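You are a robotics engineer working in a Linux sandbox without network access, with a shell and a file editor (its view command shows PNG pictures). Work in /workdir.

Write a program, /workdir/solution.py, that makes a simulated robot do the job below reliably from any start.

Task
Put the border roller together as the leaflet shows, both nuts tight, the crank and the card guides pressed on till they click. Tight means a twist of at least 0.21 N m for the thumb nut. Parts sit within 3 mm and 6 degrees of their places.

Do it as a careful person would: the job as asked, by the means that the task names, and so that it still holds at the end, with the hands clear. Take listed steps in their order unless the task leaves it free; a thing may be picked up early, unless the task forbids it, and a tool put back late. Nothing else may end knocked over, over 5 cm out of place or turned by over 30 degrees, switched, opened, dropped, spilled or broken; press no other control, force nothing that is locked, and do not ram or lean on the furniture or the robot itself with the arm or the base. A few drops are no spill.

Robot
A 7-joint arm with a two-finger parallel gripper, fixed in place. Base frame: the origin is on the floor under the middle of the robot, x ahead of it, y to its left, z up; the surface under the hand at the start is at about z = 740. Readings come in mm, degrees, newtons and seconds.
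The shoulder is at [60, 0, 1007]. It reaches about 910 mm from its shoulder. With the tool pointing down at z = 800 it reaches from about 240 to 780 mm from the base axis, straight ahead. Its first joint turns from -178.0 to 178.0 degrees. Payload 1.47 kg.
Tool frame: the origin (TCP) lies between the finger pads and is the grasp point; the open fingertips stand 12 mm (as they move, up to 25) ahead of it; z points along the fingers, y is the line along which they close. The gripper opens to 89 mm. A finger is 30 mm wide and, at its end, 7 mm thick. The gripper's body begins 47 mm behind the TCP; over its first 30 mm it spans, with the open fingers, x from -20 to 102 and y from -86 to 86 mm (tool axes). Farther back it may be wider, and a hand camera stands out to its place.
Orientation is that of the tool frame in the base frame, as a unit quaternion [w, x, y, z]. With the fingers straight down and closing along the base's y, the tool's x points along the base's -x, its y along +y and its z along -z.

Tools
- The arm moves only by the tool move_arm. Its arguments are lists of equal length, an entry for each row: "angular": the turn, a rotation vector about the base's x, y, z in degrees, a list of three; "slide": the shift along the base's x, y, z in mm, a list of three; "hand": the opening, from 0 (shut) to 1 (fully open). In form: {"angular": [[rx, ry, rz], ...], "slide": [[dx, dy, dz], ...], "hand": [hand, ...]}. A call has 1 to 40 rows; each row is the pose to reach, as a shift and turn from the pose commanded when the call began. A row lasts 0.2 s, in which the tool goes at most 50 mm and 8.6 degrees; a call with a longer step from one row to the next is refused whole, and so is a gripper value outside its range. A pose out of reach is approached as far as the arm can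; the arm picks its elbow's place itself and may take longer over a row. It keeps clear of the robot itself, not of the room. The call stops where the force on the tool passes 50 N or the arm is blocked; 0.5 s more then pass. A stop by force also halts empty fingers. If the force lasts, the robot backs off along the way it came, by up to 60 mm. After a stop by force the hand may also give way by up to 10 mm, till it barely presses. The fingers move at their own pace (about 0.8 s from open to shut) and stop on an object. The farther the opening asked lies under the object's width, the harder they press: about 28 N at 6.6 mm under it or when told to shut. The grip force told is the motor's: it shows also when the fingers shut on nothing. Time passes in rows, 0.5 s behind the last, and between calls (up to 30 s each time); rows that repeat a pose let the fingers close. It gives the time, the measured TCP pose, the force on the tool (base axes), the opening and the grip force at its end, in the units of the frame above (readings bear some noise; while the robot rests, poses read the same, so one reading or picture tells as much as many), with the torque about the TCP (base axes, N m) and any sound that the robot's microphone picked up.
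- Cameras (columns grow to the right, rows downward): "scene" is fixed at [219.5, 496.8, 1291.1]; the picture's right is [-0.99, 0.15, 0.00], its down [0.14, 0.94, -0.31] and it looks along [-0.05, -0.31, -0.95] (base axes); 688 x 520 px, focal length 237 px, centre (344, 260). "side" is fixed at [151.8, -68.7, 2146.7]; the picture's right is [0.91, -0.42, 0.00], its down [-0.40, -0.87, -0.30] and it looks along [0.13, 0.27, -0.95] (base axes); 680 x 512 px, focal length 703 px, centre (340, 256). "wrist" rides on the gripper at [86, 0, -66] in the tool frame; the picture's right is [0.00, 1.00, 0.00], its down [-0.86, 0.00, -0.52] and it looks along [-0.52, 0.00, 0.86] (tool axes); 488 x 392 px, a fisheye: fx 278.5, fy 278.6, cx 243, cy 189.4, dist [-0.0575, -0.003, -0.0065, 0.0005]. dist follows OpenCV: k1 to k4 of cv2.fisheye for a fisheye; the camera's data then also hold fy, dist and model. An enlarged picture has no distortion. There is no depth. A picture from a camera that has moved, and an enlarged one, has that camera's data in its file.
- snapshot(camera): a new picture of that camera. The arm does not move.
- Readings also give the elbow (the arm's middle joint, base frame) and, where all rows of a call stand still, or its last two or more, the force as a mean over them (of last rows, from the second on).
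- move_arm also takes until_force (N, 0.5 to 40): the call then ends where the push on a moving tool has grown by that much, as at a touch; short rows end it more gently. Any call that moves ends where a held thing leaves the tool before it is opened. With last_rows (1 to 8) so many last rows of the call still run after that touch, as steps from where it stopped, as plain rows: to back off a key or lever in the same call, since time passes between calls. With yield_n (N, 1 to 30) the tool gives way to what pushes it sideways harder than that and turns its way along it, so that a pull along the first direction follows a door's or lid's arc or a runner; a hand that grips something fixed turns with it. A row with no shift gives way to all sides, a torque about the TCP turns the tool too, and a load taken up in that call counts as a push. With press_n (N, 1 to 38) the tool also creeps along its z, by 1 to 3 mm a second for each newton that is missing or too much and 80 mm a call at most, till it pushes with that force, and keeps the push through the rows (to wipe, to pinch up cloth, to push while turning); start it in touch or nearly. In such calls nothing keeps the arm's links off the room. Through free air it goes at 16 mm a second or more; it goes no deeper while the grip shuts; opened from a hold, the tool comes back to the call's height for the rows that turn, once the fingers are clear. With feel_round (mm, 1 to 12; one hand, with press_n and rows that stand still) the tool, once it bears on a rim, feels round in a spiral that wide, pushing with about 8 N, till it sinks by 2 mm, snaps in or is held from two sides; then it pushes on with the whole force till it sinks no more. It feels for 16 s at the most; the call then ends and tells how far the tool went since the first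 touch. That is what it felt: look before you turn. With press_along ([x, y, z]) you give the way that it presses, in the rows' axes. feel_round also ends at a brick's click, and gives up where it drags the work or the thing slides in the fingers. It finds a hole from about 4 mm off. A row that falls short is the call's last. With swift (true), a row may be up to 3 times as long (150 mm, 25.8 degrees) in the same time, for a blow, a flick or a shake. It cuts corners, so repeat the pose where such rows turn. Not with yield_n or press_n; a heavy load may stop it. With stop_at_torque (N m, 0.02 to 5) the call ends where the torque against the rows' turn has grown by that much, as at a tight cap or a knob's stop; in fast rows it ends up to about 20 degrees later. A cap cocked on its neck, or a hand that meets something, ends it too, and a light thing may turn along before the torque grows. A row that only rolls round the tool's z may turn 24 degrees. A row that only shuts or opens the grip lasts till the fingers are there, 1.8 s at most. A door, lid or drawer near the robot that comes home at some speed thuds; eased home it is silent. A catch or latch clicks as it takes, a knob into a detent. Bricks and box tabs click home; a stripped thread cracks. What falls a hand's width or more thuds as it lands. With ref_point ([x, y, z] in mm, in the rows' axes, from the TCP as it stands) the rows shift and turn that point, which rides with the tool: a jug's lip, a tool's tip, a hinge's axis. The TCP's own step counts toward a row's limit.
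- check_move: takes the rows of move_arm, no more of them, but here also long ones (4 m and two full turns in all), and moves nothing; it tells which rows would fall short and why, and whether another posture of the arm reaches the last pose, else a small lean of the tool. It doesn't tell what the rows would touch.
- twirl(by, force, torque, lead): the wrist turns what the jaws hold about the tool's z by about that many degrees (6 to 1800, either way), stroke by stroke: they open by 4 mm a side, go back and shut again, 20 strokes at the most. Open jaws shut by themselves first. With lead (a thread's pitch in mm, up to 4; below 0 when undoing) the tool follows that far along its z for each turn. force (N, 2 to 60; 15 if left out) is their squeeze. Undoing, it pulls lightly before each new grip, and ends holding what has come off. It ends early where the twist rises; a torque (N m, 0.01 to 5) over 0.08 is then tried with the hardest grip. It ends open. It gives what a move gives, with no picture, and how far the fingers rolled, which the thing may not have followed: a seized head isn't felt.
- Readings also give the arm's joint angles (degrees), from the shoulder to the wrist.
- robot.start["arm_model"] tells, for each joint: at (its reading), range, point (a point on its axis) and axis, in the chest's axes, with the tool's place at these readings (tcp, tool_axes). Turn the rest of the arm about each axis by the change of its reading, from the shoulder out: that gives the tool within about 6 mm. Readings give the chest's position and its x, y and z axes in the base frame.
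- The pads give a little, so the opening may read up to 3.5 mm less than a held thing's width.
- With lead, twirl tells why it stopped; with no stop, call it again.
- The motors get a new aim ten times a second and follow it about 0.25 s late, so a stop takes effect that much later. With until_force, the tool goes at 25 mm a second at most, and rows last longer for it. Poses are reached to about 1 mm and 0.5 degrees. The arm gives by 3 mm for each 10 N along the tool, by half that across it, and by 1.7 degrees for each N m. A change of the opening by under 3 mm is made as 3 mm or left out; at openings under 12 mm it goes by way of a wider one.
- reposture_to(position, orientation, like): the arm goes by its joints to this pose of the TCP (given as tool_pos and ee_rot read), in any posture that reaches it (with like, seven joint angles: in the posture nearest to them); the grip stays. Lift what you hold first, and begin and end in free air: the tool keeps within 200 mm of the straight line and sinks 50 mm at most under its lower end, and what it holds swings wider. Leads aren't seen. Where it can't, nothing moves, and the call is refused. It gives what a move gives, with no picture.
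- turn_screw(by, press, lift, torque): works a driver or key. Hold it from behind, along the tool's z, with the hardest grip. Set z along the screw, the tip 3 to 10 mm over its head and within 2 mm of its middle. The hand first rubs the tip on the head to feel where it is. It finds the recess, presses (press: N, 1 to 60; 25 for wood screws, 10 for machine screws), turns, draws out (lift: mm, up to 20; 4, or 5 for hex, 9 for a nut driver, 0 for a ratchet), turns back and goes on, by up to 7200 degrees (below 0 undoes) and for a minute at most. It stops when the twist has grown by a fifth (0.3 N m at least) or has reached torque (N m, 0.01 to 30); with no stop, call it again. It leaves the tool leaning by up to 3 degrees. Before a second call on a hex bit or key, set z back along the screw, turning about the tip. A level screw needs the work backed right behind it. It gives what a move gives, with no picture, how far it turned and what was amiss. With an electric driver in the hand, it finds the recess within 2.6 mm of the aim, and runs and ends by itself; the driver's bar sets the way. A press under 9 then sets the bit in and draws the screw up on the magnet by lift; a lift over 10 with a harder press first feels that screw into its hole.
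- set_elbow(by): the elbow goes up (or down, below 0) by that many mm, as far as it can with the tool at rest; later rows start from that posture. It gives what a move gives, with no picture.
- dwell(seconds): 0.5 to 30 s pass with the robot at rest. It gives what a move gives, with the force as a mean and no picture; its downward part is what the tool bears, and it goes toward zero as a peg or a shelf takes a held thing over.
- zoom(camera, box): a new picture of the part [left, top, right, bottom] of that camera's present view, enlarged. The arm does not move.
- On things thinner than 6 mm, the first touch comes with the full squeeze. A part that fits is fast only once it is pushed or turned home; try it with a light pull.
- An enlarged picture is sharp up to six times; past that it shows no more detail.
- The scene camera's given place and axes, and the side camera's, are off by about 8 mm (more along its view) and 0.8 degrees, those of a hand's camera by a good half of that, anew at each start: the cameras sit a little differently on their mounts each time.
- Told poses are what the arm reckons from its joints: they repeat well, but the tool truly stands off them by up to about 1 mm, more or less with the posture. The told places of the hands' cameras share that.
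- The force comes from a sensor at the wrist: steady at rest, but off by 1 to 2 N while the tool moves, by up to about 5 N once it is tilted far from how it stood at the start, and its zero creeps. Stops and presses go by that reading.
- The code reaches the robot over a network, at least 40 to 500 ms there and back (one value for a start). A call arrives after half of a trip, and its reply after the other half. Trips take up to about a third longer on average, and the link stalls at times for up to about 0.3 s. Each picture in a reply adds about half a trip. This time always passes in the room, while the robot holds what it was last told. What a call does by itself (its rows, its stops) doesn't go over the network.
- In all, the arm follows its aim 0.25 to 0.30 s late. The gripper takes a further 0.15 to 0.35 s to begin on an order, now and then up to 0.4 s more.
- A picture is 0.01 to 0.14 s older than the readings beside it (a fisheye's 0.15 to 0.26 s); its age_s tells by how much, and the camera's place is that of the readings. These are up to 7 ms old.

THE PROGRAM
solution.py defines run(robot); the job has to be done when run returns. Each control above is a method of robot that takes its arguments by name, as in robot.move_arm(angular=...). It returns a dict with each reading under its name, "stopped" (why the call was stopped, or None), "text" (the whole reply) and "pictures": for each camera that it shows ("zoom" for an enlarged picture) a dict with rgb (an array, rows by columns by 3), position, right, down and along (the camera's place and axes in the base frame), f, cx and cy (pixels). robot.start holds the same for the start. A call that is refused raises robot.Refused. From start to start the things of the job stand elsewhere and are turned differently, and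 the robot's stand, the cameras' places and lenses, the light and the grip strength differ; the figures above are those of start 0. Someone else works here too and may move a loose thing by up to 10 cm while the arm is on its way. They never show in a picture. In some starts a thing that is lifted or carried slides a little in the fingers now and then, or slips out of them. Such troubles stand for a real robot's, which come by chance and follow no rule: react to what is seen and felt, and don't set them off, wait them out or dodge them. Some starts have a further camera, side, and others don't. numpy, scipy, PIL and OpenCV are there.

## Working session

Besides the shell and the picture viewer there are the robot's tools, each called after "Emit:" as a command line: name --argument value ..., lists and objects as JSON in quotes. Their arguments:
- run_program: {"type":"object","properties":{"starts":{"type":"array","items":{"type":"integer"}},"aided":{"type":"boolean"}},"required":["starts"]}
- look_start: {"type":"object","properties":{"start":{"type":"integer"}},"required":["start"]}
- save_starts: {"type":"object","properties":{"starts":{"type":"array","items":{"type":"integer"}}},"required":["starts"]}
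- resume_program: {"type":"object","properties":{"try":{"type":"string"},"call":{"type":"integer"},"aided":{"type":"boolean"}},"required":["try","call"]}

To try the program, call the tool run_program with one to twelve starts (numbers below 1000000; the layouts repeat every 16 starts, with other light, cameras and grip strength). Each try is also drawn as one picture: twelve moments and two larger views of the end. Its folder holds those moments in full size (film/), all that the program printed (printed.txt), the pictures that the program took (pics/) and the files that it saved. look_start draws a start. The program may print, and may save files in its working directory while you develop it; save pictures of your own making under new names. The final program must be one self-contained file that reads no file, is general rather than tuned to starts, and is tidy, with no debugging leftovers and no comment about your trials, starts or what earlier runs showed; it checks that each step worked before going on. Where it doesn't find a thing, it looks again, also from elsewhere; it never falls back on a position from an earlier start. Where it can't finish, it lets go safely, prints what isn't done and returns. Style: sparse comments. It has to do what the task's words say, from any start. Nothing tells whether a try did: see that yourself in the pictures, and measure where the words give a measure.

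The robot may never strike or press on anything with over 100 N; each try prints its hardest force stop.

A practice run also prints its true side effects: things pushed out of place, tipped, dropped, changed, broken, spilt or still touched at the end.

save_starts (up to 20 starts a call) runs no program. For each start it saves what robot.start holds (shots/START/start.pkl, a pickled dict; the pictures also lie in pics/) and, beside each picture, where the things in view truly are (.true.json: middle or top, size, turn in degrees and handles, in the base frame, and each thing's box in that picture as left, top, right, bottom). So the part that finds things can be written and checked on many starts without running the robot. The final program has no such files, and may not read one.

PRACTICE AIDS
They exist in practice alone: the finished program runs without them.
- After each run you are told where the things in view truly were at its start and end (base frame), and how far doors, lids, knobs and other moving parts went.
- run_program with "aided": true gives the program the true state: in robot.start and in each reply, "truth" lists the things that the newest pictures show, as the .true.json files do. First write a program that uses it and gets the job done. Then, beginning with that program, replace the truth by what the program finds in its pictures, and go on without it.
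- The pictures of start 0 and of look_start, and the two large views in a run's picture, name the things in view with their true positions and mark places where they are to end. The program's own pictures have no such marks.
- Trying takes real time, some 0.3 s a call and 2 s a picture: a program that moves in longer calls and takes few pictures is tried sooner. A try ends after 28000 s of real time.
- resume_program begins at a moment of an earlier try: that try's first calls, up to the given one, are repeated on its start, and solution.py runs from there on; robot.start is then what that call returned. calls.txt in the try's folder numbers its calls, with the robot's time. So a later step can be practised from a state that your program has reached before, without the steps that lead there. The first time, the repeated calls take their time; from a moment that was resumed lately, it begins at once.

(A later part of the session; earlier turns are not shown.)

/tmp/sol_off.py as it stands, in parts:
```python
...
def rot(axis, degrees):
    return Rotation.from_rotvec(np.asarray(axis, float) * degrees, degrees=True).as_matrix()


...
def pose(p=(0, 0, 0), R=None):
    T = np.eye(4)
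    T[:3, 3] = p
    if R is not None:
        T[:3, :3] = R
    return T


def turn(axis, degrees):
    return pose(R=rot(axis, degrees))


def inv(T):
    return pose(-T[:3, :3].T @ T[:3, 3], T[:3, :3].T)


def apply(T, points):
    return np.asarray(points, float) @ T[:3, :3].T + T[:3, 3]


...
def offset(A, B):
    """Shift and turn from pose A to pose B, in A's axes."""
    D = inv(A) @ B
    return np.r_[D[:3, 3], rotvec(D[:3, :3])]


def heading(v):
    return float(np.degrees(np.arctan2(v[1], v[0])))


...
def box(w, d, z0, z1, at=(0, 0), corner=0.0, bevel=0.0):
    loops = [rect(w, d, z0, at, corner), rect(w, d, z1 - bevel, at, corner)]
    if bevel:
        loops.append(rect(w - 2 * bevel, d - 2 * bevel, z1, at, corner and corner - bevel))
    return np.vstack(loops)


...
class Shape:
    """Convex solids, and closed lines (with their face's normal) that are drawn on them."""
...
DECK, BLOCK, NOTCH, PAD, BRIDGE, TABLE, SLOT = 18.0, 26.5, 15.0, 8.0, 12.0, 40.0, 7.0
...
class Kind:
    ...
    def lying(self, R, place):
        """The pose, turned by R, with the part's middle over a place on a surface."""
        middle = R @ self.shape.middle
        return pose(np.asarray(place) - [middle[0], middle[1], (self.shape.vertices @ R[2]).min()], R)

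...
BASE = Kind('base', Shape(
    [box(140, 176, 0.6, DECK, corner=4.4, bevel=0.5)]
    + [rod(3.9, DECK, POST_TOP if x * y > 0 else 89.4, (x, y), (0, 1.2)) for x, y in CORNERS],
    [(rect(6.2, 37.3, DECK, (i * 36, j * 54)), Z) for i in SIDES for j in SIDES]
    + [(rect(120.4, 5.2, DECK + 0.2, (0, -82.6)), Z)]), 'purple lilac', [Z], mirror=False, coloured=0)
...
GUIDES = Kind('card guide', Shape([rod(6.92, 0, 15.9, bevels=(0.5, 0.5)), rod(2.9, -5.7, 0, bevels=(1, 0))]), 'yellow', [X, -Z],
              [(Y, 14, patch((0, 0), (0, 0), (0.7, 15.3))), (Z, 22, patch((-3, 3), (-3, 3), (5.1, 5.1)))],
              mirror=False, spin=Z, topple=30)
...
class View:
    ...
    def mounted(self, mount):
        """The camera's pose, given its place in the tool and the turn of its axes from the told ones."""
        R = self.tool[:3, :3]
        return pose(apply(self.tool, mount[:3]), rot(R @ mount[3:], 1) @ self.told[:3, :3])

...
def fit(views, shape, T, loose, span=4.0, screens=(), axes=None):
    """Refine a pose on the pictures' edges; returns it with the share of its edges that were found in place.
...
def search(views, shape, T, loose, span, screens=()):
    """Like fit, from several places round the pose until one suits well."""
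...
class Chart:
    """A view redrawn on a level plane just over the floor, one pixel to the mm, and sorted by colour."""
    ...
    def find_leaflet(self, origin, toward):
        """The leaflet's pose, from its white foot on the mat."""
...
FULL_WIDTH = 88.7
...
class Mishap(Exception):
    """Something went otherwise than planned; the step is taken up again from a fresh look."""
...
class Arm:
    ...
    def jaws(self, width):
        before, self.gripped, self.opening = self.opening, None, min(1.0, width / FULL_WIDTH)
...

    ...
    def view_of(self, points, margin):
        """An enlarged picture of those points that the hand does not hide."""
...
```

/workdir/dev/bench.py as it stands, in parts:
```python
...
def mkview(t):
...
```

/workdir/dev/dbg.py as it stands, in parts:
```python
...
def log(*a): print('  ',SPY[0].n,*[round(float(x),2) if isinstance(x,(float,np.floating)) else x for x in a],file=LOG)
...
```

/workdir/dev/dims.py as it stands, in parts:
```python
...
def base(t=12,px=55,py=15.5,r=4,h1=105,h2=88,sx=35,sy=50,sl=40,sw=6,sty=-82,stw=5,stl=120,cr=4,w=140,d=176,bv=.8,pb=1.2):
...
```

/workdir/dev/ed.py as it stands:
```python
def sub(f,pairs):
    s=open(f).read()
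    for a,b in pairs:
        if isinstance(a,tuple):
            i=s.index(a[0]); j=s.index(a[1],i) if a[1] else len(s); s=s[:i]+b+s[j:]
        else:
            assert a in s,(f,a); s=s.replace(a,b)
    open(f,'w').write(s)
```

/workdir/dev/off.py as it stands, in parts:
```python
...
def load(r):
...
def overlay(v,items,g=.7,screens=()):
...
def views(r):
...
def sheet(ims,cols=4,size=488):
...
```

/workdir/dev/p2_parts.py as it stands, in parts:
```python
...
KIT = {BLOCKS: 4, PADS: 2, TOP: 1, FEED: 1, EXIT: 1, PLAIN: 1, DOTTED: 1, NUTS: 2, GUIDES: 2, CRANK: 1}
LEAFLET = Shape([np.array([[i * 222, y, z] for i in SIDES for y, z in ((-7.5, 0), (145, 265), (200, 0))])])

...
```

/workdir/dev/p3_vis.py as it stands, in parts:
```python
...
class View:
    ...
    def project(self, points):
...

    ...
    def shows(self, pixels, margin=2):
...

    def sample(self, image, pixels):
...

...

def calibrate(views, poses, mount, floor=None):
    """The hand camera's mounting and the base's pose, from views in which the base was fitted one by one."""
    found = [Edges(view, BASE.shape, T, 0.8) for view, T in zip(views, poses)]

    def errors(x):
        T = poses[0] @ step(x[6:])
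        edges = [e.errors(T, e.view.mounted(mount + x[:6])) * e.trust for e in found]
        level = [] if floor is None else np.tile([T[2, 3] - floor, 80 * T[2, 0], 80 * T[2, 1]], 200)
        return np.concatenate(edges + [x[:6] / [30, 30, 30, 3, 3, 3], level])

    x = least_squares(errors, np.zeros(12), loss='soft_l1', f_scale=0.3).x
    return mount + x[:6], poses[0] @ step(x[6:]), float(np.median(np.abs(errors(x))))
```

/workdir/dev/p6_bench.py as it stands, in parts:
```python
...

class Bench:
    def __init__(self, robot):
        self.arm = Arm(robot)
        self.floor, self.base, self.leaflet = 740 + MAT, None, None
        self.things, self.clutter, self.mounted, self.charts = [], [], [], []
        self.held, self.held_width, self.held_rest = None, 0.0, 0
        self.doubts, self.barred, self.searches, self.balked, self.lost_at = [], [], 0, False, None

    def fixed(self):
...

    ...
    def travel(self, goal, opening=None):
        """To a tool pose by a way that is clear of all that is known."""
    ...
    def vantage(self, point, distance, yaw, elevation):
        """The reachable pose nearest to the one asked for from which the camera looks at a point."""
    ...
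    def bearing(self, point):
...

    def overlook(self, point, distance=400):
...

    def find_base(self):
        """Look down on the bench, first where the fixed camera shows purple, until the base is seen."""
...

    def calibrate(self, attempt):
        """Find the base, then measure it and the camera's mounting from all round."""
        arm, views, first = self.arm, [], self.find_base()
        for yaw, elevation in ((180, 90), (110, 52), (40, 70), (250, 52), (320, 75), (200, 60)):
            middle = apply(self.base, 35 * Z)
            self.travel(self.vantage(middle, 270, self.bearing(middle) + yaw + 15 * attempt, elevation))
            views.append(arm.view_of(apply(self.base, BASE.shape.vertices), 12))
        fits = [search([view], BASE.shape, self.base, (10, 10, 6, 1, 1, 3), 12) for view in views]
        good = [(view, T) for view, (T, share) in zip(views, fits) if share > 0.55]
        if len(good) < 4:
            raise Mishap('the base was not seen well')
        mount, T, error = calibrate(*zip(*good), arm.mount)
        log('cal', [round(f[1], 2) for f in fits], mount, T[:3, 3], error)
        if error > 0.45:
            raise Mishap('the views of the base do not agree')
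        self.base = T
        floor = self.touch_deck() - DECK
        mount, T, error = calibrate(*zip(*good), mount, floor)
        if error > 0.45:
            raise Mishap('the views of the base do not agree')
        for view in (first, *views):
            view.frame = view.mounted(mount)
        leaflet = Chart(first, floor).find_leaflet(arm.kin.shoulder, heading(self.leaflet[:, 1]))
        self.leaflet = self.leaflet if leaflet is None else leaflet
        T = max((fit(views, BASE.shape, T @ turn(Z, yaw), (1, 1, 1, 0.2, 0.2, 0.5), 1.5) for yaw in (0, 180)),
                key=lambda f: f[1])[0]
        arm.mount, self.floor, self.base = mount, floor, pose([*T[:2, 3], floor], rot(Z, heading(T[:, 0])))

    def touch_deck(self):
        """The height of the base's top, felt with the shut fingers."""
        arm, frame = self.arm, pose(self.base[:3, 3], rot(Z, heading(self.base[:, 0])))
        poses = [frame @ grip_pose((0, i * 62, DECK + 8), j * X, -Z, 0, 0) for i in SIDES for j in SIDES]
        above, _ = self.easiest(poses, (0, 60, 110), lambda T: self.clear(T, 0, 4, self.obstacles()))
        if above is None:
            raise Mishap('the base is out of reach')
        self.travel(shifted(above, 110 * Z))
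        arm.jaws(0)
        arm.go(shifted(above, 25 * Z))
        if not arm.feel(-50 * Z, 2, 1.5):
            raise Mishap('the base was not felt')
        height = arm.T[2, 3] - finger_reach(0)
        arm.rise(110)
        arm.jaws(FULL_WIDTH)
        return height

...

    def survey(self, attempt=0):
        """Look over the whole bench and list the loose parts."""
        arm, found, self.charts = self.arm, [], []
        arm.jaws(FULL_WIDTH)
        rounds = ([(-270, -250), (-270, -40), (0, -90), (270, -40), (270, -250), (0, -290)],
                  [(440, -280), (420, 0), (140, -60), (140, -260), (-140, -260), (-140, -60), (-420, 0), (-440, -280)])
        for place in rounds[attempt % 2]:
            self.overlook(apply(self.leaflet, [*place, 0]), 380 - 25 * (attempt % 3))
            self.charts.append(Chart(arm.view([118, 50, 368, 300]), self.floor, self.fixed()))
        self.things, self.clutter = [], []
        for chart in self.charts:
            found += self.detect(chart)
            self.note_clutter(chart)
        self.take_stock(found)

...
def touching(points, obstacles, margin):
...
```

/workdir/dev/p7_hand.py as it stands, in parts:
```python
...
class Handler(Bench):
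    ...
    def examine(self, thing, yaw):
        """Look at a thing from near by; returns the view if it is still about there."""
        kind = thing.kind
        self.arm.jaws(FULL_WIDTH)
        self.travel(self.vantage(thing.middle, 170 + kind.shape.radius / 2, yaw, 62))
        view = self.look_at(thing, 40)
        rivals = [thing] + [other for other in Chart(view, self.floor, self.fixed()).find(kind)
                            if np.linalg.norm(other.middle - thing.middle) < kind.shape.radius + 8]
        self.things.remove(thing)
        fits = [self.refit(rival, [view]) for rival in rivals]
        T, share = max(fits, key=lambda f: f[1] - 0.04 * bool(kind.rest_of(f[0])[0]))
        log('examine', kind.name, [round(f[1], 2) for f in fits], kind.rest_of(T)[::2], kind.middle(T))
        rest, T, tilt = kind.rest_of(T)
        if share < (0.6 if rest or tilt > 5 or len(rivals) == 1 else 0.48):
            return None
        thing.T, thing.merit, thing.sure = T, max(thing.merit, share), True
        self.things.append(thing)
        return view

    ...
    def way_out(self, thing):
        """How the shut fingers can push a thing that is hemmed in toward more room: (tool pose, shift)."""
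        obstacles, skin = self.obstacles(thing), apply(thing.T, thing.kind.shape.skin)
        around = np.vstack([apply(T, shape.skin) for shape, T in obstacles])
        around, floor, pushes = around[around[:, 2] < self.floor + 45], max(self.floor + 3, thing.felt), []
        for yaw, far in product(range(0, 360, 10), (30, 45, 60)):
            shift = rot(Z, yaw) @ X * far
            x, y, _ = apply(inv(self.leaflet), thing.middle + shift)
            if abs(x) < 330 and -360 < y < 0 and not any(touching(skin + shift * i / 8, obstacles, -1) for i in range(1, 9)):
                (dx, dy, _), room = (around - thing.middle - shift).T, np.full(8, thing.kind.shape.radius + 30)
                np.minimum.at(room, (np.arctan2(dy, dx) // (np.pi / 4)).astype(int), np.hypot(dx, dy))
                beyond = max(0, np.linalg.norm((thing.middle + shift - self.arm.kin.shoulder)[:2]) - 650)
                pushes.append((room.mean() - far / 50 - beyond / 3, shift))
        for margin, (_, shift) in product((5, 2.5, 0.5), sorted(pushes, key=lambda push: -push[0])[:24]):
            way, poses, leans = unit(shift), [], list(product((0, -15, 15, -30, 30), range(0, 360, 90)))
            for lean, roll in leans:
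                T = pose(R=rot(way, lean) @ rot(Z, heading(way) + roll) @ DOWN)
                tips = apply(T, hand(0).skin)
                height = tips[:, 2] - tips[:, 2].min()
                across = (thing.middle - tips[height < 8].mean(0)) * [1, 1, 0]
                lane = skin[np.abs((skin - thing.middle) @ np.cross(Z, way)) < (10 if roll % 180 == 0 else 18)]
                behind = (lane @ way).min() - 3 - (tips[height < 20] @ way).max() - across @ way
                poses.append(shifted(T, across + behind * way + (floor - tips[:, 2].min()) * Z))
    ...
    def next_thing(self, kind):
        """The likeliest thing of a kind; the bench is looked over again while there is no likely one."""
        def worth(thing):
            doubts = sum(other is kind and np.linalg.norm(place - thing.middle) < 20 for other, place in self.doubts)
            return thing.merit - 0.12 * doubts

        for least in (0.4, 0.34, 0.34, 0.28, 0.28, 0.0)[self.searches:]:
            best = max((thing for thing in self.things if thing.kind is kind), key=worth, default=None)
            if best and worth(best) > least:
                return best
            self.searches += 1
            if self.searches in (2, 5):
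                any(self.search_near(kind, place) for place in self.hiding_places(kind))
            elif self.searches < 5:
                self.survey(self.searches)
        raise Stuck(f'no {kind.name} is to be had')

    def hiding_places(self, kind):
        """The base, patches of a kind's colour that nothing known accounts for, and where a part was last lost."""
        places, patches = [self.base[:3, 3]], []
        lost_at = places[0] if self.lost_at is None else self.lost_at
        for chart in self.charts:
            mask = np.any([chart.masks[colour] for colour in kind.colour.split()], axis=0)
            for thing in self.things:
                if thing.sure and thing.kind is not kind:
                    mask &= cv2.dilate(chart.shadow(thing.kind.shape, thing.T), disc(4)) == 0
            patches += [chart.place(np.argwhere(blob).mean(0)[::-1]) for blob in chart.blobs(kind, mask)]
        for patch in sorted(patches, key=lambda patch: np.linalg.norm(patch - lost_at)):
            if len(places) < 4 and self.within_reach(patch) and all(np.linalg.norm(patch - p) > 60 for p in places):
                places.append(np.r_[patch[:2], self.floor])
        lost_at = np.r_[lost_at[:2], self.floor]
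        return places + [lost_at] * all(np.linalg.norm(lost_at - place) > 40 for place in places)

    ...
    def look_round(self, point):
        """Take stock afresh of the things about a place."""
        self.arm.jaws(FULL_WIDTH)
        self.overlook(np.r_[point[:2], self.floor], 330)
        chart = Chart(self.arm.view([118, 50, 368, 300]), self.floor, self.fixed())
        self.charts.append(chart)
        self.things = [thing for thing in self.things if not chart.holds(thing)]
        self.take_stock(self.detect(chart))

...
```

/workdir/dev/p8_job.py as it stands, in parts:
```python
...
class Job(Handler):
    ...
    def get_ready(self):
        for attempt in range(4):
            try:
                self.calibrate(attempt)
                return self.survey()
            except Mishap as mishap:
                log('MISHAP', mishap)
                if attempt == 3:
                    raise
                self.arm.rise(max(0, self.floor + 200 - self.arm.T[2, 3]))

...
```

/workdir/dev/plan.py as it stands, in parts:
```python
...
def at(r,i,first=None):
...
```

```bash
cd /workdir/dev; cat > /tmp/w.py <<'E'
import sys; sys.path.insert(0,'/workdir/dev')
from plan import *
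FOOT=Shape([box(400,1,0,1)])
ims=[]
for r in sys.argv[1:]:
    s=pickle.load(open(f'/workdir/runs/{r}/state0.pkl','rb')); vs=[mkview(t) for t in s['chartviews']][:6]; L=s['leaflet']
    T,sh=fit(vs,FOOT,L,(0.01,10,0.01,0.01,0.01,3),20,[(BASE.shape,s['base'])],axes=L)
    ims+=[overlay(v,[(FOOT,T)]) for v in vs[1:4]]
sheet(ims,3,500)
E
OMP_NUM_THREADS=1 python3 /tmp/w.py 033_start126 032_start108
```

```text
(no output)
```

View /tmp/m.png

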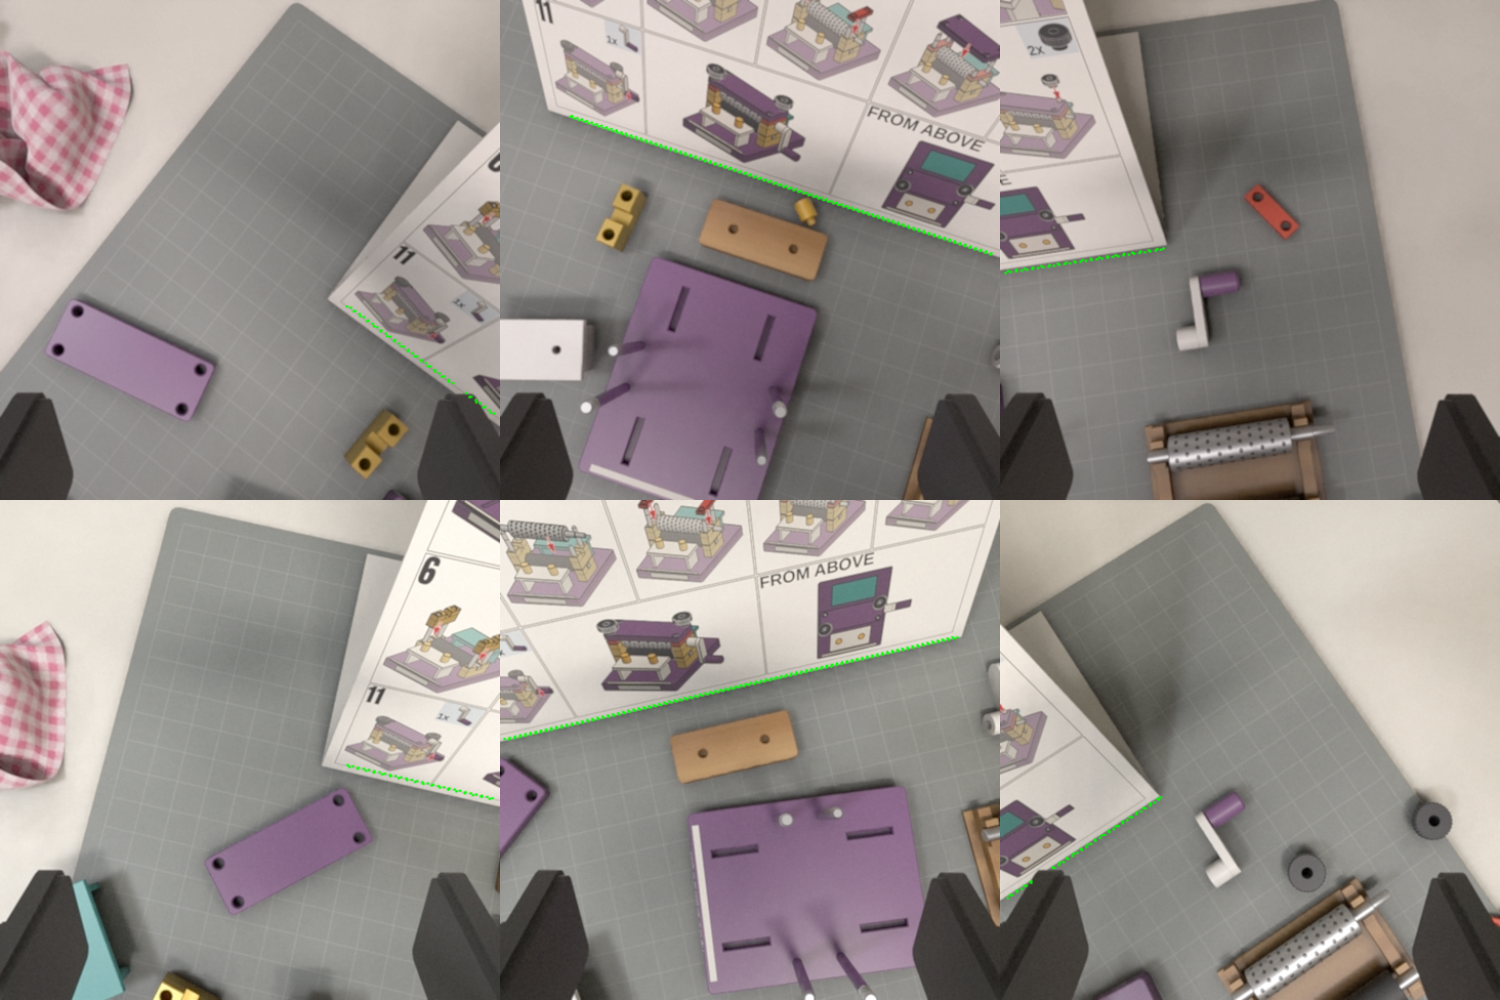

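```bash
cd /workdir/dev; cat > /tmp/e.py <<'E'
from ed import sub
sub('p3_vis.py',[("def calibrate(views, poses",
'''def fit_leaflet(views, T):
    """The leaflet's pose, brought up to the line where the mat meets its white foot."""
    x, y, found = np.arange(-180.0, 181, 6), np.arange(-24.0, 25), []
    grid = apply(T, np.dstack([*np.meshgrid(x, y), np.zeros((len(y), len(x)))]))
    for view in views:
        pixels = view.project(grid)
        total = np.cumsum(view.sample(view.tones, pixels).mean(-1), axis=0)
        rise = (total[8:] - 2 * total[4:-4] + total[:-8]) / 4
        usable = view.shows(pixels).all(0) & (rise.max(0) > 0.25)
        found += zip(x[usable], y[4 + rise.argmax(0)][usable] + 0.5)
    if len(found) < 30:
        return T
    x, y = np.transpose(found)
    slope, shift = least_squares(lambda p: p[0] * x + p[1] - y, [0, np.median(y)], loss='cauchy').x
    return T @ pose(shift * Y, rot(Z, np.degrees(slope)))


def calibrate(views, poses''')])
sub('p2_parts.py',[("((-7.5, 0), (145, 265), (200, 0))","((-4, 0), (148, 265), (203, 0))")])
sub('p6_bench.py',[("        arm, found, self.charts = self.arm, [], []\n","        arm, views, found = self.arm, [], []\n"),
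("            self.charts.append(Chart(arm.view([118, 50, 368, 300]), self.floor, self.fixed()))\n        self.things, self.clutter = [], []\n",
 "            views.append(arm.view([118, 50, 368, 300]))\n        self.leaflet = fit_leaflet(views, self.leaflet)\n        self.charts, self.things, self.clutter = [Chart(view, self.floor, self.fixed()) for view in views], [], []\n")])
sub('p7_hand.py',[("            if abs(x) < 330 and -360 < y < 0 and not any(touching(skin + shift * i / 8, obstacles, -1) for i in range(1, 9)):\n","            if abs(x) < 330 and -360 < y < 0:\n"),
(("        for margin, (_, shift) in product((5, 2.5, 0.5)","            way, poses, leans"),
'''        pushes.sort(key=lambda push: -push[0])

        def open_ways(margin):
            return islice((shift for _, shift in pushes if not any(
                touching(skin + shift * i / 8, obstacles, min(margin, -1)) for i in range(1, 9))), 24)

        for margin, shift in ((margin, shift) for margin in (5, 2.5, 0.5, -2.5, -6) for shift in open_ways(margin)):
''')])
E
PYTHONPATH=. python3 /tmp/e.py; sed -n '/def way_out/,/def nudge/p' p7_hand.py
cat > /tmp/w.py <<'E'
import sys; sys.path.insert(0,'/workdir/dev')
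from plan import *
def one(r):
    cv2.setNumThreads(1)
    s=pickle.load(open(f'/workdir/runs/{r}/state0.pkl','rb')); vs=[mkview(t) for t in s['chartviews']][:6]; L=s['leaflet']
    T=fit_leaflet(vs,L)
    n=int(r.split('start')[1])
    return n%16,f'{n%16} {r[9:]} off {offset(L,T)[[1,5]]} yaw {heading(T[:,0]):.2f} y0 {apply(inv(T),[400,400,746])[1]:.1f}'
with Pool(2) as p:
    res=sorted(p.map(one,sys.argv[1:]))
for k in range(16): print(' | '.join(o for n,o in res if n==k))
E
OMP_NUM_THREADS=1 python3 /tmp/w.py $(cd ../runs; ls -d 029_* 032_* 033_*)
```

```text
    def way_out(self, thing):
        """How the shut fingers can push a thing that is hemmed in toward more room: (tool pose, shift)."""
        obstacles, skin = self.obstacles(thing), apply(thing.T, thing.kind.shape.skin)
        around = np.vstack([apply(T, shape.skin) for shape, T in obstacles])
        around, floor, pushes = around[around[:, 2] < self.floor + 45], max(self.floor + 3, thing.felt), []
        for yaw, far in product(range(0, 360, 10), (30, 45, 60)):
            shift = rot(Z, yaw) @ X * far
            x, y, _ = apply(inv(self.leaflet), thing.middle + shift)
            if abs(x) < 330 and -360 < y < 0:
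                (dx, dy, _), room = (around - thing.middle - shift).T, np.full(8, thing.kind.shape.radius + 30)
                np.minimum.at(room, (np.arctan2(dy, dx) // (np.pi / 4)).astype(int), np.hypot(dx, dy))
                beyond = max(0, np.linalg.norm((thing.middle + shift - self.arm.kin.shoulder)[:2]) - 650)
                pushes.append((room.mean() - far / 50 - beyond / 3, shift))
        pushes.sort(key=lambda push: -push[0])

        def open_ways(margin):
            return islice((shift for _, shift in pushes if not any(
                touching(skin + shift * i / 8, obstacles, min(margin, -1)) for i in range(1, 9))), 24)

        for margin, shift in ((margin, shift) for margin in (5, 2.5, 0.5, -2.5, -6) for shift in open_ways(margin)):
            way, poses, leans = unit(shift), [], list(product((0, -15, 15, -30, 30), range(0, 360, 90)))
            for lean, roll in leans:
                T = pose(R=rot(way, lean) @ rot(Z, heading(way) + roll) @ DOWN)
                tips = apply(T, hand(0).skin)
                height = tips[:, 2] - tips[:, 2].min()
                across = (thing.middle - tips[height < 8].mean(0)) * [1, 1, 0]
                lane = skin[np.abs((skin - thing.middle) @ np.cross(Z, way)) < (10 if roll % 180 == 0 else 18)]
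                behind = (lane @ way).min() - 3 - (tips[height < 20] @ way).max() - across @ way
                poses.append(shifted(T, across + behind * way + (floor - tips[:, 2].min()) * Z))

            def free(T):
                return not self.is_barred(T, 0) and self.clear(T, 0, 1, [(thing.kind.shape, thing.T)]) and all(
                    self.clear(shifted(T, shift * i / 5), 0, margin, obstacles, floor=self.floor) for i in range(6))

            tool, _ = self.easiest(poses, (0, 15, 35), free, [abs(lean) / 10 for lean, _ in leans])
            if tool is not None:
                return tool, shift
        return None

    def nudge(self, thing):
0 112 off [ 0.36 -0.09] yaw -44.45 y0 -102.6 | 0 128 off [-3.89 -0.59] yaw -43.96 y0 -102.5 | 0 96 off [0.18 0.41] yaw -44.65 y0 -102.9
1 113 off [ 0.67 -1.32] yaw -45.19 y0 -127.7 | 1 129 off [ 0.62 -0.6 ] yaw -45.35 y0 -127.8 | 1 97 off [-2.8  -0.01] yaw -45.12 y0 -128.2
2 114 off [-1.28  0.17] yaw -43.98 y0 -152.6 | 2 130 off [-0.98 -0.58] yaw -44.44 y0 -153.2 | 2 98 off [-2.09 -0.79] yaw -44.36 y0 -152.4
3 115 off [-2.81  0.48] yaw -47.62 y0 -166.7 | 3 131 off [-3.03  0.2 ] yaw -47.42 y0 -165.9 | 3 99 off [-3.09 -0.38] yaw -47.37 y0 -165.7
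4 100 off [-3.46 -0.17] yaw -46.88 y0 -217.2 | 4 116 off [-0.89 -0.58] yaw -47.05 y0 -216.9
5 101 off [-3.44  0.32] yaw -44.18 y0 -161.9 | 5 117 off [-0.63 -0.08] yaw -44.06 y0 -161.5
6 102 off [-0.11 -0.17] yaw -89.44 y0 -210.2 | 6 118 off [-0.29 -0.04] yaw -89.05 y0 -207.1
7 103 off [-0.85 -0.34] yaw -44.52 y0 -110.5 | 7 119 off [-2.51  0.23] yaw -44.53 y0 -111.1
8 104 off [-2.62  0.08] yaw -43.26 y0 -162.9 | 8 120 off [-1.26 -0.47] yaw -42.75 y0 -161.6
9 105 off [-3.27  0.5 ] yaw -45.82 y0 -151.8 | 9 121 off [-0.69 -0.75] yaw -46.42 y0 -151.8
10 106 off [-1.38 -0.19] yaw -45.36 y0 -205.7 | 10 122 off [-1.08 -0.03] yaw -45.90 y0 -206.5
11 107 off [-4.6  -0.53] yaw -45.25 y0 -154.9 | 11 123 off [-1.2  -0.64] yaw -45.27 y0 -154.5
12 108 off [-2.41  0.15] yaw -47.34 y0 -122.2 | 12 124 off [-0.53 -0.51] yaw -46.12 y0 -116.5
13 109 off [-2.12 -0.8 ] yaw -90.22 y0 -239.4 | 13 125 off [-2.08 -0.45] yaw -90.17 y0 -238.5
14 110 off [-4.11 -0.81] yaw -47.60 y0 -110.7 | 14 126 off [2.17 1.12] yaw -48.21 y0 -111.9
15 111 off [-2.64 -0.79] yaw -47.66 y0 -267.7 | 15 127 off [0.18 0.85] yaw -46.89 y0 -267.6
```

```bash
cd /workdir/dev; cat > /tmp/w.py <<'E'
import sys; sys.path.insert(0,'/workdir/dev')
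from plan import *
for r in sys.argv[1:]:
    s=pickle.load(open(f'/workdir/runs/{r}/state0.pkl','rb')); vs=[mkview(t) for t in s['chartviews']][:6]; T=fit_leaflet(vs,s['leaflet'])
    x, y = np.arange(-180.0, 181, 20), np.arange(-24.0, 25)
    grid = apply(T, np.dstack([*np.meshgrid(x, y), np.zeros((len(y), len(x)))]))
    print(r, s['mount'])
    for view in vs:
        pixels = view.project(grid)
        total = np.cumsum(view.sample(view.tones, pixels).mean(-1), axis=0)
        rise = (total[8:] - 2 * total[4:-4] + total[:-8]) / 4
        usable = view.shows(pixels).all(0) & (rise.max(0) > 0.25)
        if usable.any(): print(' '.join('%5.1f'%v if u else '    .' for u,v in zip(usable,y[4 + rise.argmax(0)] + 0.5)))
E
OMP_NUM_THREADS=1 python3 /tmp/w.py 033_start126 032_start110 032_start108 033_start124
```

```text
033_start126 [ 87.85   2.31 -65.13  -0.     0.62   0.49]
 -4.5  -4.5  -4.5  -4.5  -4.5  -0.5     .     .     .     .     .     .     .     .     .     .     .     .     .
  0.5   0.5   0.5   0.5   0.5   0.5   0.5  -0.5  -0.5  -0.5   0.5  -0.5  -0.5  -0.5  -0.5  -0.5  -0.5  -0.5     .
    .     .     .     .     .     .     .     .     .     .     .     .     .   2.5   2.5   2.5   2.5   2.5   2.5
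032_start110 [ 90.05  -1.71 -71.31  -0.33   0.48  -0.65]
 -0.5  -0.5  -0.5  -0.5  -0.5   4.5   0.5     .     .     .     .     .     .     .     .     .     .     .     .
  0.5   0.5   0.5   0.5   0.5   0.5   0.5   0.5   0.5   0.5   0.5   0.5   0.5   0.5   0.5   0.5   0.5   0.5   0.5
    .     .     .     .     .     .     .     .     .     .     .     .     .  -0.5  -0.5  -0.5  -0.5  -0.5  -0.5
032_start108 [ 88.98   1.18 -73.47   0.29   0.59   0.39]
 -4.5  -4.5  -4.5  -4.5  -4.5  20.5     .     .     .     .     .     .     .     .     .     .     .     .     .
  0.5   0.5   0.5   0.5   0.5   0.5   0.5   0.5   0.5  -0.5  -0.5  -0.5  -0.5  -0.5  -0.5  -0.5  -0.5  -0.5  -0.5
    .     .     .     .     .     .     .     .     .     .     .     .  -5.5   4.5   1.5   1.5   1.5   1.5   1.5
033_start124 [ 86.31   4.82 -64.24  -0.08  -0.11  -1.15]
  3.5   3.5   3.5   3.5   3.5   3.5     .     .     .     .     .     .     .     .     .     .     .     .     .
 -0.5  -0.5  -0.5  -0.5  -0.5  -0.5  -0.5  -0.5  -0.5  -0.5  -0.5  -0.5  -0.5   0.5   0.5   0.5   0.5   0.5   0.5
    .     .     .     .     .     .     .     .     .     .     .     .     .  -5.5  -5.5  16.5  -5.5  -5.5  -5.5
```

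```bash
cd /workdir/dev; cat > /tmp/cal.py <<'E'
import sys; sys.path.insert(0,'/workdir/dev')
from plan import *
def resid(vs,L):
    T=fit_leaflet(vs,L); x, y = np.arange(-180.0, 181, 10), np.arange(-24.0, 25); out=[]
    grid = apply(T, np.dstack([*np.meshgrid(x, y), np.zeros((len(y), len(x)))]))
    for view in vs:
        pixels = view.project(grid)
        total = np.cumsum(view.sample(view.tones, pixels).mean(-1), axis=0)
        rise = (total[8:] - 2 * total[4:-4] + total[:-8]) / 4
        usable = view.shows(pixels).all(0) & (rise.max(0) > 0.25)
        if usable.sum()>4: out.append(np.median(y[4 + rise.argmax(0)][usable]+.5))
    return np.array(out),heading(T[:,0])
def one(r):
    cv2.setNumThreads(1)
    s=pickle.load(open(f'/workdir/runs/{r}/state0.pkl','rb')); sv=[mkview(t) for t in s['chartviews']][:6]
    V,_=views(r); ns=[n for n in sorted(V) if n<sv[0].n]; cal=[V[n] for n in ns[-6:]]
    for v in cal+sv: v.frame=v.mounted(s['mount'])
    a,ya=resid(sv,s['leaflet'])
    fits=[search([v],BASE.shape,s['base'],(10,10,6,1,1,3),6) for v in cal+sv]
    good=[(v,T) for v,(T,sh) in zip(cal+sv,fits) if sh>0.55]
    m,T,err=calibrate(*zip(*good),s['mount'],s['floor'])
    for v in sv: v.frame=v.mounted(m)
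    b,yb=resid(sv,s['leaflet'])
    return f"{int(r[9:])%16:2d} {r[9:]:>3} {''.join('x' if f[1]>.55 else '.' for f in fits)} {s['mount']} -> {m} {err:.2f} {a} {b} {ya:.1f} {yb:.1f}"
with Pool(2) as p:
    for o in sorted(p.map(one,sys.argv[1:])): print(o)
E
OMP_NUM_THREADS=1 python3 /tmp/cal.py $(cd ../runs; ls -d 032_* 033_*)
```

```text
 0 112 xxxxxxx.xxxx [ 91.29   3.64 -73.99  -0.08   0.06  -0.2 ] -> [ 91.24   4.43 -74.07   0.03   0.07  -0.07] 0.16 [ 0.5  0.5 -1.5] [-0.5  0.5 -1.5] -44.4 -44.5
 0 128 xxxxxxx.x.xx [ 80.97   1.97 -69.04   0.44   0.15  -0.59] -> [ 80.89   3.72 -69.05   0.45   0.17   0.14] 0.17 [ 2.5 -0.5 -4.5] [-0.5  0.5 -1.5] -44.0 -44.6
 1 113 xxxxxxxxx..x [ 90.69  -2.32 -68.45  -0.43   0.38   0.09] -> [ 90.65  -2.24 -68.46  -0.36   0.38   0.02] 0.12 [-0.5  0.5 -0.5] [-0.5  0.5 -1.5] -45.2 -45.1
 1 129 xxxxxxxxx..x [ 87.    -3.61 -71.54   0.26  -0.54   0.3 ] -> [ 86.96  -4.66 -71.41   0.26  -0.55  -0.13] 0.18 [-2.5  0.5  0.5] [-0.5  0.5 -0.5] -45.4 -45.2
 2 114 xxxxxx..xxxx [ 90.28  -3.74 -67.1   -0.33   0.08  -0.61] -> [ 90.57  -2.63 -66.98  -0.37   0.03  -0.11] 0.18 [ 1.5 -0.5 -3.5] [-0.5  0.5 -0.5] -44.0 -44.3
 2 130 xxxxxx..xxxx [ 86.17  -0.7  -67.98  -0.05   0.17  -0.78] -> [ 86.23  -0.1  -67.89   0.01   0.16  -0.64] 0.15 [ 0.5  0.5 -0.5] [-0.5  0.5 -0.5] -44.4 -44.4
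 3 115 xxxxxxxxx..x [ 84.19  -1.14 -60.81   0.08   0.15  -0.12] -> [ 84.22  -1.24 -60.76   0.15   0.14  -0.27] 0.14 [-1.5  0.5 -0.5] [-0.5  0.5 -0.5] -47.6 -47.6
 3 131 xxxxxxxxx..x [ 83.98  -0.18 -61.02   0.15  -0.48   0.21] -> [ 84.06   0.15 -60.85   0.13  -0.51   0.38] 0.15 [ 0.5  0.5 -1.5] [-0.5  0.5 -0.5] -47.4 -47.5
 4 116 xxxxxxx.x..x [ 82.83   0.63 -65.72   0.54  -0.34   0.48] -> [ 82.61   0.41 -65.87   0.54  -0.28   0.39] 0.12 [-1.5  0.5 -0.5] [-0.5  0.5 -0.5] -47.1 -47.0
 5 117 xxxxxxx.x..x [ 90.16  -2.58 -72.2   -0.13  -0.13  -0.28] -> [ 90.26  -2.36 -72.12  -0.12  -0.16  -0.2 ] 0.11 [-0.5  0.5 -1.5] [-0.5  0.5 -1.5] -44.1 -44.1
 6 118 xxxxxxx.x.xx [ 92.3    2.19 -72.65  -0.45   0.21  -0.53] -> [ 92.11   3.59 -72.73  -0.45   0.25   0.01] 0.13 [ 3.   0.5 -1.5] [ 0.5 -0.5  0.5] -89.1 -89.4
 7 119 xxxxxxx.x.xx [ 88.92   2.   -66.02  -0.29  -0.22   0.42] -> [ 88.76   2.08 -66.21  -0.28  -0.18   0.44] 0.15 [-1.5  0.5 -0.5] [-1.5  0.5 -0.5] -44.5 -44.5
 8 120 xxxxxxxxx..x [ 78.52  -4.83 -65.54   0.1    0.1   -0.45] -> [ 78.47  -3.46 -65.62   0.21   0.13  -0.06] 0.19 [ 1.5 -0.5 -3.5  4.5] [ 0.   0.5 -1.5] -42.8 -42.9
 9 121 xxxxxxx.x..x [ 86.71   1.25 -66.74  -0.28  -0.31   0.1 ] -> [ 86.83   1.38 -66.54  -0.33  -0.35   0.22] 0.14 [-0.5  0.5 -0.5] [-0.5  0.5 -0.5] -46.4 -46.4
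10 122 xxxxxxx.x..x [ 84.52   5.24 -59.91   0.06   0.67   0.6 ] -> [ 85.11   4.5  -59.49   0.11   0.52   0.21] 0.16 [-2.5 -0.5  1.5] [-0.5  0.5 -0.5] -45.9 -45.5
11 123 xxxxxx..x.xx [ 81.84  -4.1  -64.17  -0.01  -0.25   0.11] -> [ 81.88  -3.65 -64.    -0.03  -0.27   0.34] 0.19 [ 0.5  0.5 -1.5  2.5] [-0.5  0.5 -0.5  3.5] -45.3 -45.3
12 108 xxxxxx..xxxx [ 88.98   1.18 -73.47   0.29   0.59   0.39] -> [ 89.22  -0.18 -73.34   0.25   0.54  -0.09] 0.15 [-4.5 -0.5  1.5] [-1.5  0.5 -0.5] -47.3 -46.9
12 124 xxxxxxxxxxxx [ 86.31   4.82 -64.24  -0.08  -0.11  -1.15] -> [ 86.31   5.96 -64.29  -0.28  -0.12  -0.35] 0.17 [ 3.5 -0.5 -5.5] [-0.5  0.5 -1.5] -46.1 -47.0
13 109 xxxxxxx.x..x [ 85.46  -0.61 -72.06  -0.14   0.35   0.58] -> [ 85.67  -0.75 -72.    -0.22   0.31   0.66] 0.18 [ 0.5 -0.5  0.5] [-0.5 -0.5  1.5] -90.2 -90.3
13 125 xxxxxxxxx..x [ 81.75   4.45 -61.02   0.09   0.53   0.25] -> [ 81.59   4.78 -61.05   0.07   0.57   0.41] 0.13 [ 0.5 -0.5 -0.5] [ 0.5 -0.5  0.5] -90.2 -90.1
14 110 xxxxxxxxx..x [ 90.05  -1.71 -71.31  -0.33   0.48  -0.65] -> [ 90.1   -1.84 -71.28  -0.34   0.46  -0.69] 0.11 [-0.5  0.5 -0.5] [-0.5  0.5 -0.5] -47.6 -47.6
14 126 xxxxxxx.x.xx [ 87.85   2.31 -65.13  -0.     0.62   0.49] -> [ 88.38   0.82 -64.74   0.04   0.49  -0.17] 0.21 [-4.5 -0.5  2.5] [-1.5  0.5 -0.5] -48.2 -47.6
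15 111 xxxxxxx.x.xx [ 83.61   4.25 -63.78   0.08  -0.32  -0.1 ] -> [ 83.22   4.48 -63.84   0.09  -0.24  -0.03] 0.16 [ 3.5 -0.5  0.5 -0.5] [ 3.5 -0.5  0.5 -0.5] -47.7 -47.7
15 127 xxxxxxx.x.xx [ 88.81   1.78 -63.83  -0.14   0.87  -0.87] -> [ 88.87   3.29 -63.82  -0.24   0.84  -0.12] 0.18 [ 7.5  2.5 -0.5 -4.5] [ 3.5 -0.5  0.5 -0.5] -46.9 -47.5
```

```bash
cd /workdir/dev; cat > /tmp/e.py <<'E'
from ed import sub
sub('p6_bench.py',[(("    def calibrate(self, attempt):","    def touch_deck"),
'''    def gauge(self, views, span, floor=None):
        """Bring the camera's mounting, the base's pose and the views' frames up to what the views show of the base."""
        fits = [search([view], BASE.shape, self.base, (10, 10, 6, 1, 1, 3), span) for view in views]
        good = [(view, T) for view, (T, share) in zip(views, fits) if share > 0.55]
        if len(good) < 4:
            raise Mishap('the base was not seen well')
        mount, T, error = calibrate(*zip(*good), self.arm.mount, floor)
        log('cal', [round(f[1], 2) for f in fits], mount, T[:3, 3], error)
        if error > 0.45:
            raise Mishap('the views of the base do not agree')
        self.arm.mount, self.base = mount, T
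        for view in views:
            view.frame = view.mounted(mount)

    def calibrate(self, attempt):
        """Find the base and measure it, with the camera's mounting, from near and far; returns the far views."""
        arm, near, first = self.arm, [], self.find_base()
        for yaw, elevation in ((180, 90), (110, 52), (40, 70), (250, 52), (320, 75), (200, 60)):
            middle = apply(self.base, 35 * Z)
            self.travel(self.vantage(middle, 270, self.bearing(middle) + yaw + 15 * attempt, elevation))
            near.append(arm.view_of(apply(self.base, BASE.shape.vertices), 12))
        self.gauge(near, 12)
        floor, far = self.touch_deck() - DECK, self.pass_over(0)
        self.gauge(near + far, 5, floor)
        first.frame = first.mounted(arm.mount)
        leaflet = Chart(first, floor).find_leaflet(arm.kin.shoulder, heading(self.leaflet[:, 1]))
        self.leaflet = self.leaflet if leaflet is None else leaflet
        T = max((fit(near, BASE.shape, self.base @ turn(Z, yaw), (1, 1, 1, 0.2, 0.2, 0.5), 1.5) for yaw in (0, 180)),
                key=lambda f: f[1])[0]
        self.floor, self.base = floor, pose([*T[:2, 3], floor], rot(Z, heading(T[:, 0])))
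        return far

'''),
(("    def survey(self, attempt=0):","        for chart in self.charts:\n            found"),
'''    def pass_over(self, attempt):
        """Views of the whole bench, from other places at each attempt."""
        rounds, views = ([(-270, -250), (-270, -40), (0, -90), (270, -40), (270, -250), (0, -290)],
                         [(440, -280), (420, 0), (140, -60), (140, -260), (-140, -260), (-140, -60), (-420, 0), (-440, -280)]), []
        self.arm.jaws(FULL_WIDTH)
        for place in rounds[attempt % 2]:
            self.overlook(apply(self.leaflet, [*place, 0]), 380 - 25 * (attempt % 3))
            views.append(self.arm.view(WIDE))
        return views

    def survey(self, views):
        """List afresh the loose parts that views of the whole bench show."""
        self.leaflet, self.things, self.clutter, found = fit_leaflet(views, self.leaflet), [], [], []
        self.charts = [Chart(view, self.floor, self.fixed()) for view in views]
'''),
("class Bench:",'''WIDE = (118, 50, 368, 300)
ROUNDS = ([(-270, -250), (-270, -40), (0, -90), (270, -40), (270, -250), (0, -290)],
          [(440, -280), (420, 0), (140, -60), (140, -260), (-140, -260), (-140, -60), (-420, 0), (-440, -280)])


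class Bench:'''),
(("        rounds, views = (","        self.arm.jaws(FULL_WIDTH)\n        for place"),"        views = []\n"),("in rounds[attempt","in ROUNDS[attempt")])
sub('p7_hand.py',[("self.survey(self.searches)","self.survey(self.pass_over(self.searches))"),("self.arm.view([118, 50, 368, 300])","self.arm.view(WIDE)")])
sub('p8_job.py',[("                self.calibrate(attempt)\n                return self.survey()","                return self.survey(self.calibrate(attempt))")])
E
PYTHONPATH=. python3 /tmp/e.py; sed -n '/def pass_over/,/def shows_colour/p' p6_bench.py
cat > /tmp/w.py <<'E'
import sys; sys.path.insert(0,'/workdir/dev')
from plan import *
for r in sys.argv[1:]:
  for fix in (0,1):
    b=at(r,5)
    if fix: b.leaflet=fit_leaflet([c.view for c in b.charts[:6]],b.leaflet)
    th=min((t for t in b.things if t.kind is GUIDES),key=lambda t:abs(apply(inv(b.leaflet),t.middle)[1]))
    th.T=GUIDES.lying(rot(Z,-5+180*0)@np.eye(3)@np.eye(3),[0,0,0]) if 0 else th.T
    N=pickle.load(open(f'/workdir/runs/{r}/notes.pkl','rb')); c=[T for n,ns,T,tag in N if tag=='onbase' and n=='card guide']
    if c: th.T=c[0]
    t=time.time(); w=b.way_out(th)
    print(r,'local',apply(inv(b.leaflet),th.middle), w and (w[1],w[0][:3,2]),time.time()-t)
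E
OMP_NUM_THREADS=1 python3 /tmp/w.py 033_start126 032_start110
```

```text
    def pass_over(self, attempt):
        """Views of the whole bench, from other places at each attempt."""
        views = []
        self.arm.jaws(FULL_WIDTH)
        for place in ROUNDS[attempt % 2]:
            self.overlook(apply(self.leaflet, [*place, 0]), 380 - 25 * (attempt % 3))
            views.append(self.arm.view(WIDE))
        return views

    def survey(self, views):
        """List afresh the loose parts that views of the whole bench show."""
        self.leaflet, self.things, self.clutter, found = fit_leaflet(views, self.leaflet), [], [], []
        self.charts = [Chart(view, self.floor, self.fixed()) for view in views]
        for chart in self.charts:
            found += self.detect(chart)
            self.note_clutter(chart)
        self.take_stock(found)

    def shows_colour(self, view, kind, T):
033_start126 local [ 22.79 -14.48   7.96] (array([ 38.57, -45.96,   0.  ]), array([ 0.2 ,  0.17, -0.97])) 2.3481369018554688
033_start126 local [ 22.46 -17.09   7.96] (array([ 38.57, -45.96,   0.  ]), array([ 0.,  0., -1.])) 1.8372740745544434
032_start110 local [ 19.9  -19.94   0.91] (array([-19.28,  22.98,   0.  ]), array([ 0.,  0., -1.])) 1.4036173820495605
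032_start110 local [ 20.12 -15.16   0.91] (array([ 38.57, -45.96,   0.  ]), array([ 0.2 ,  0.17, -0.97])) 1.8057339191436768
```

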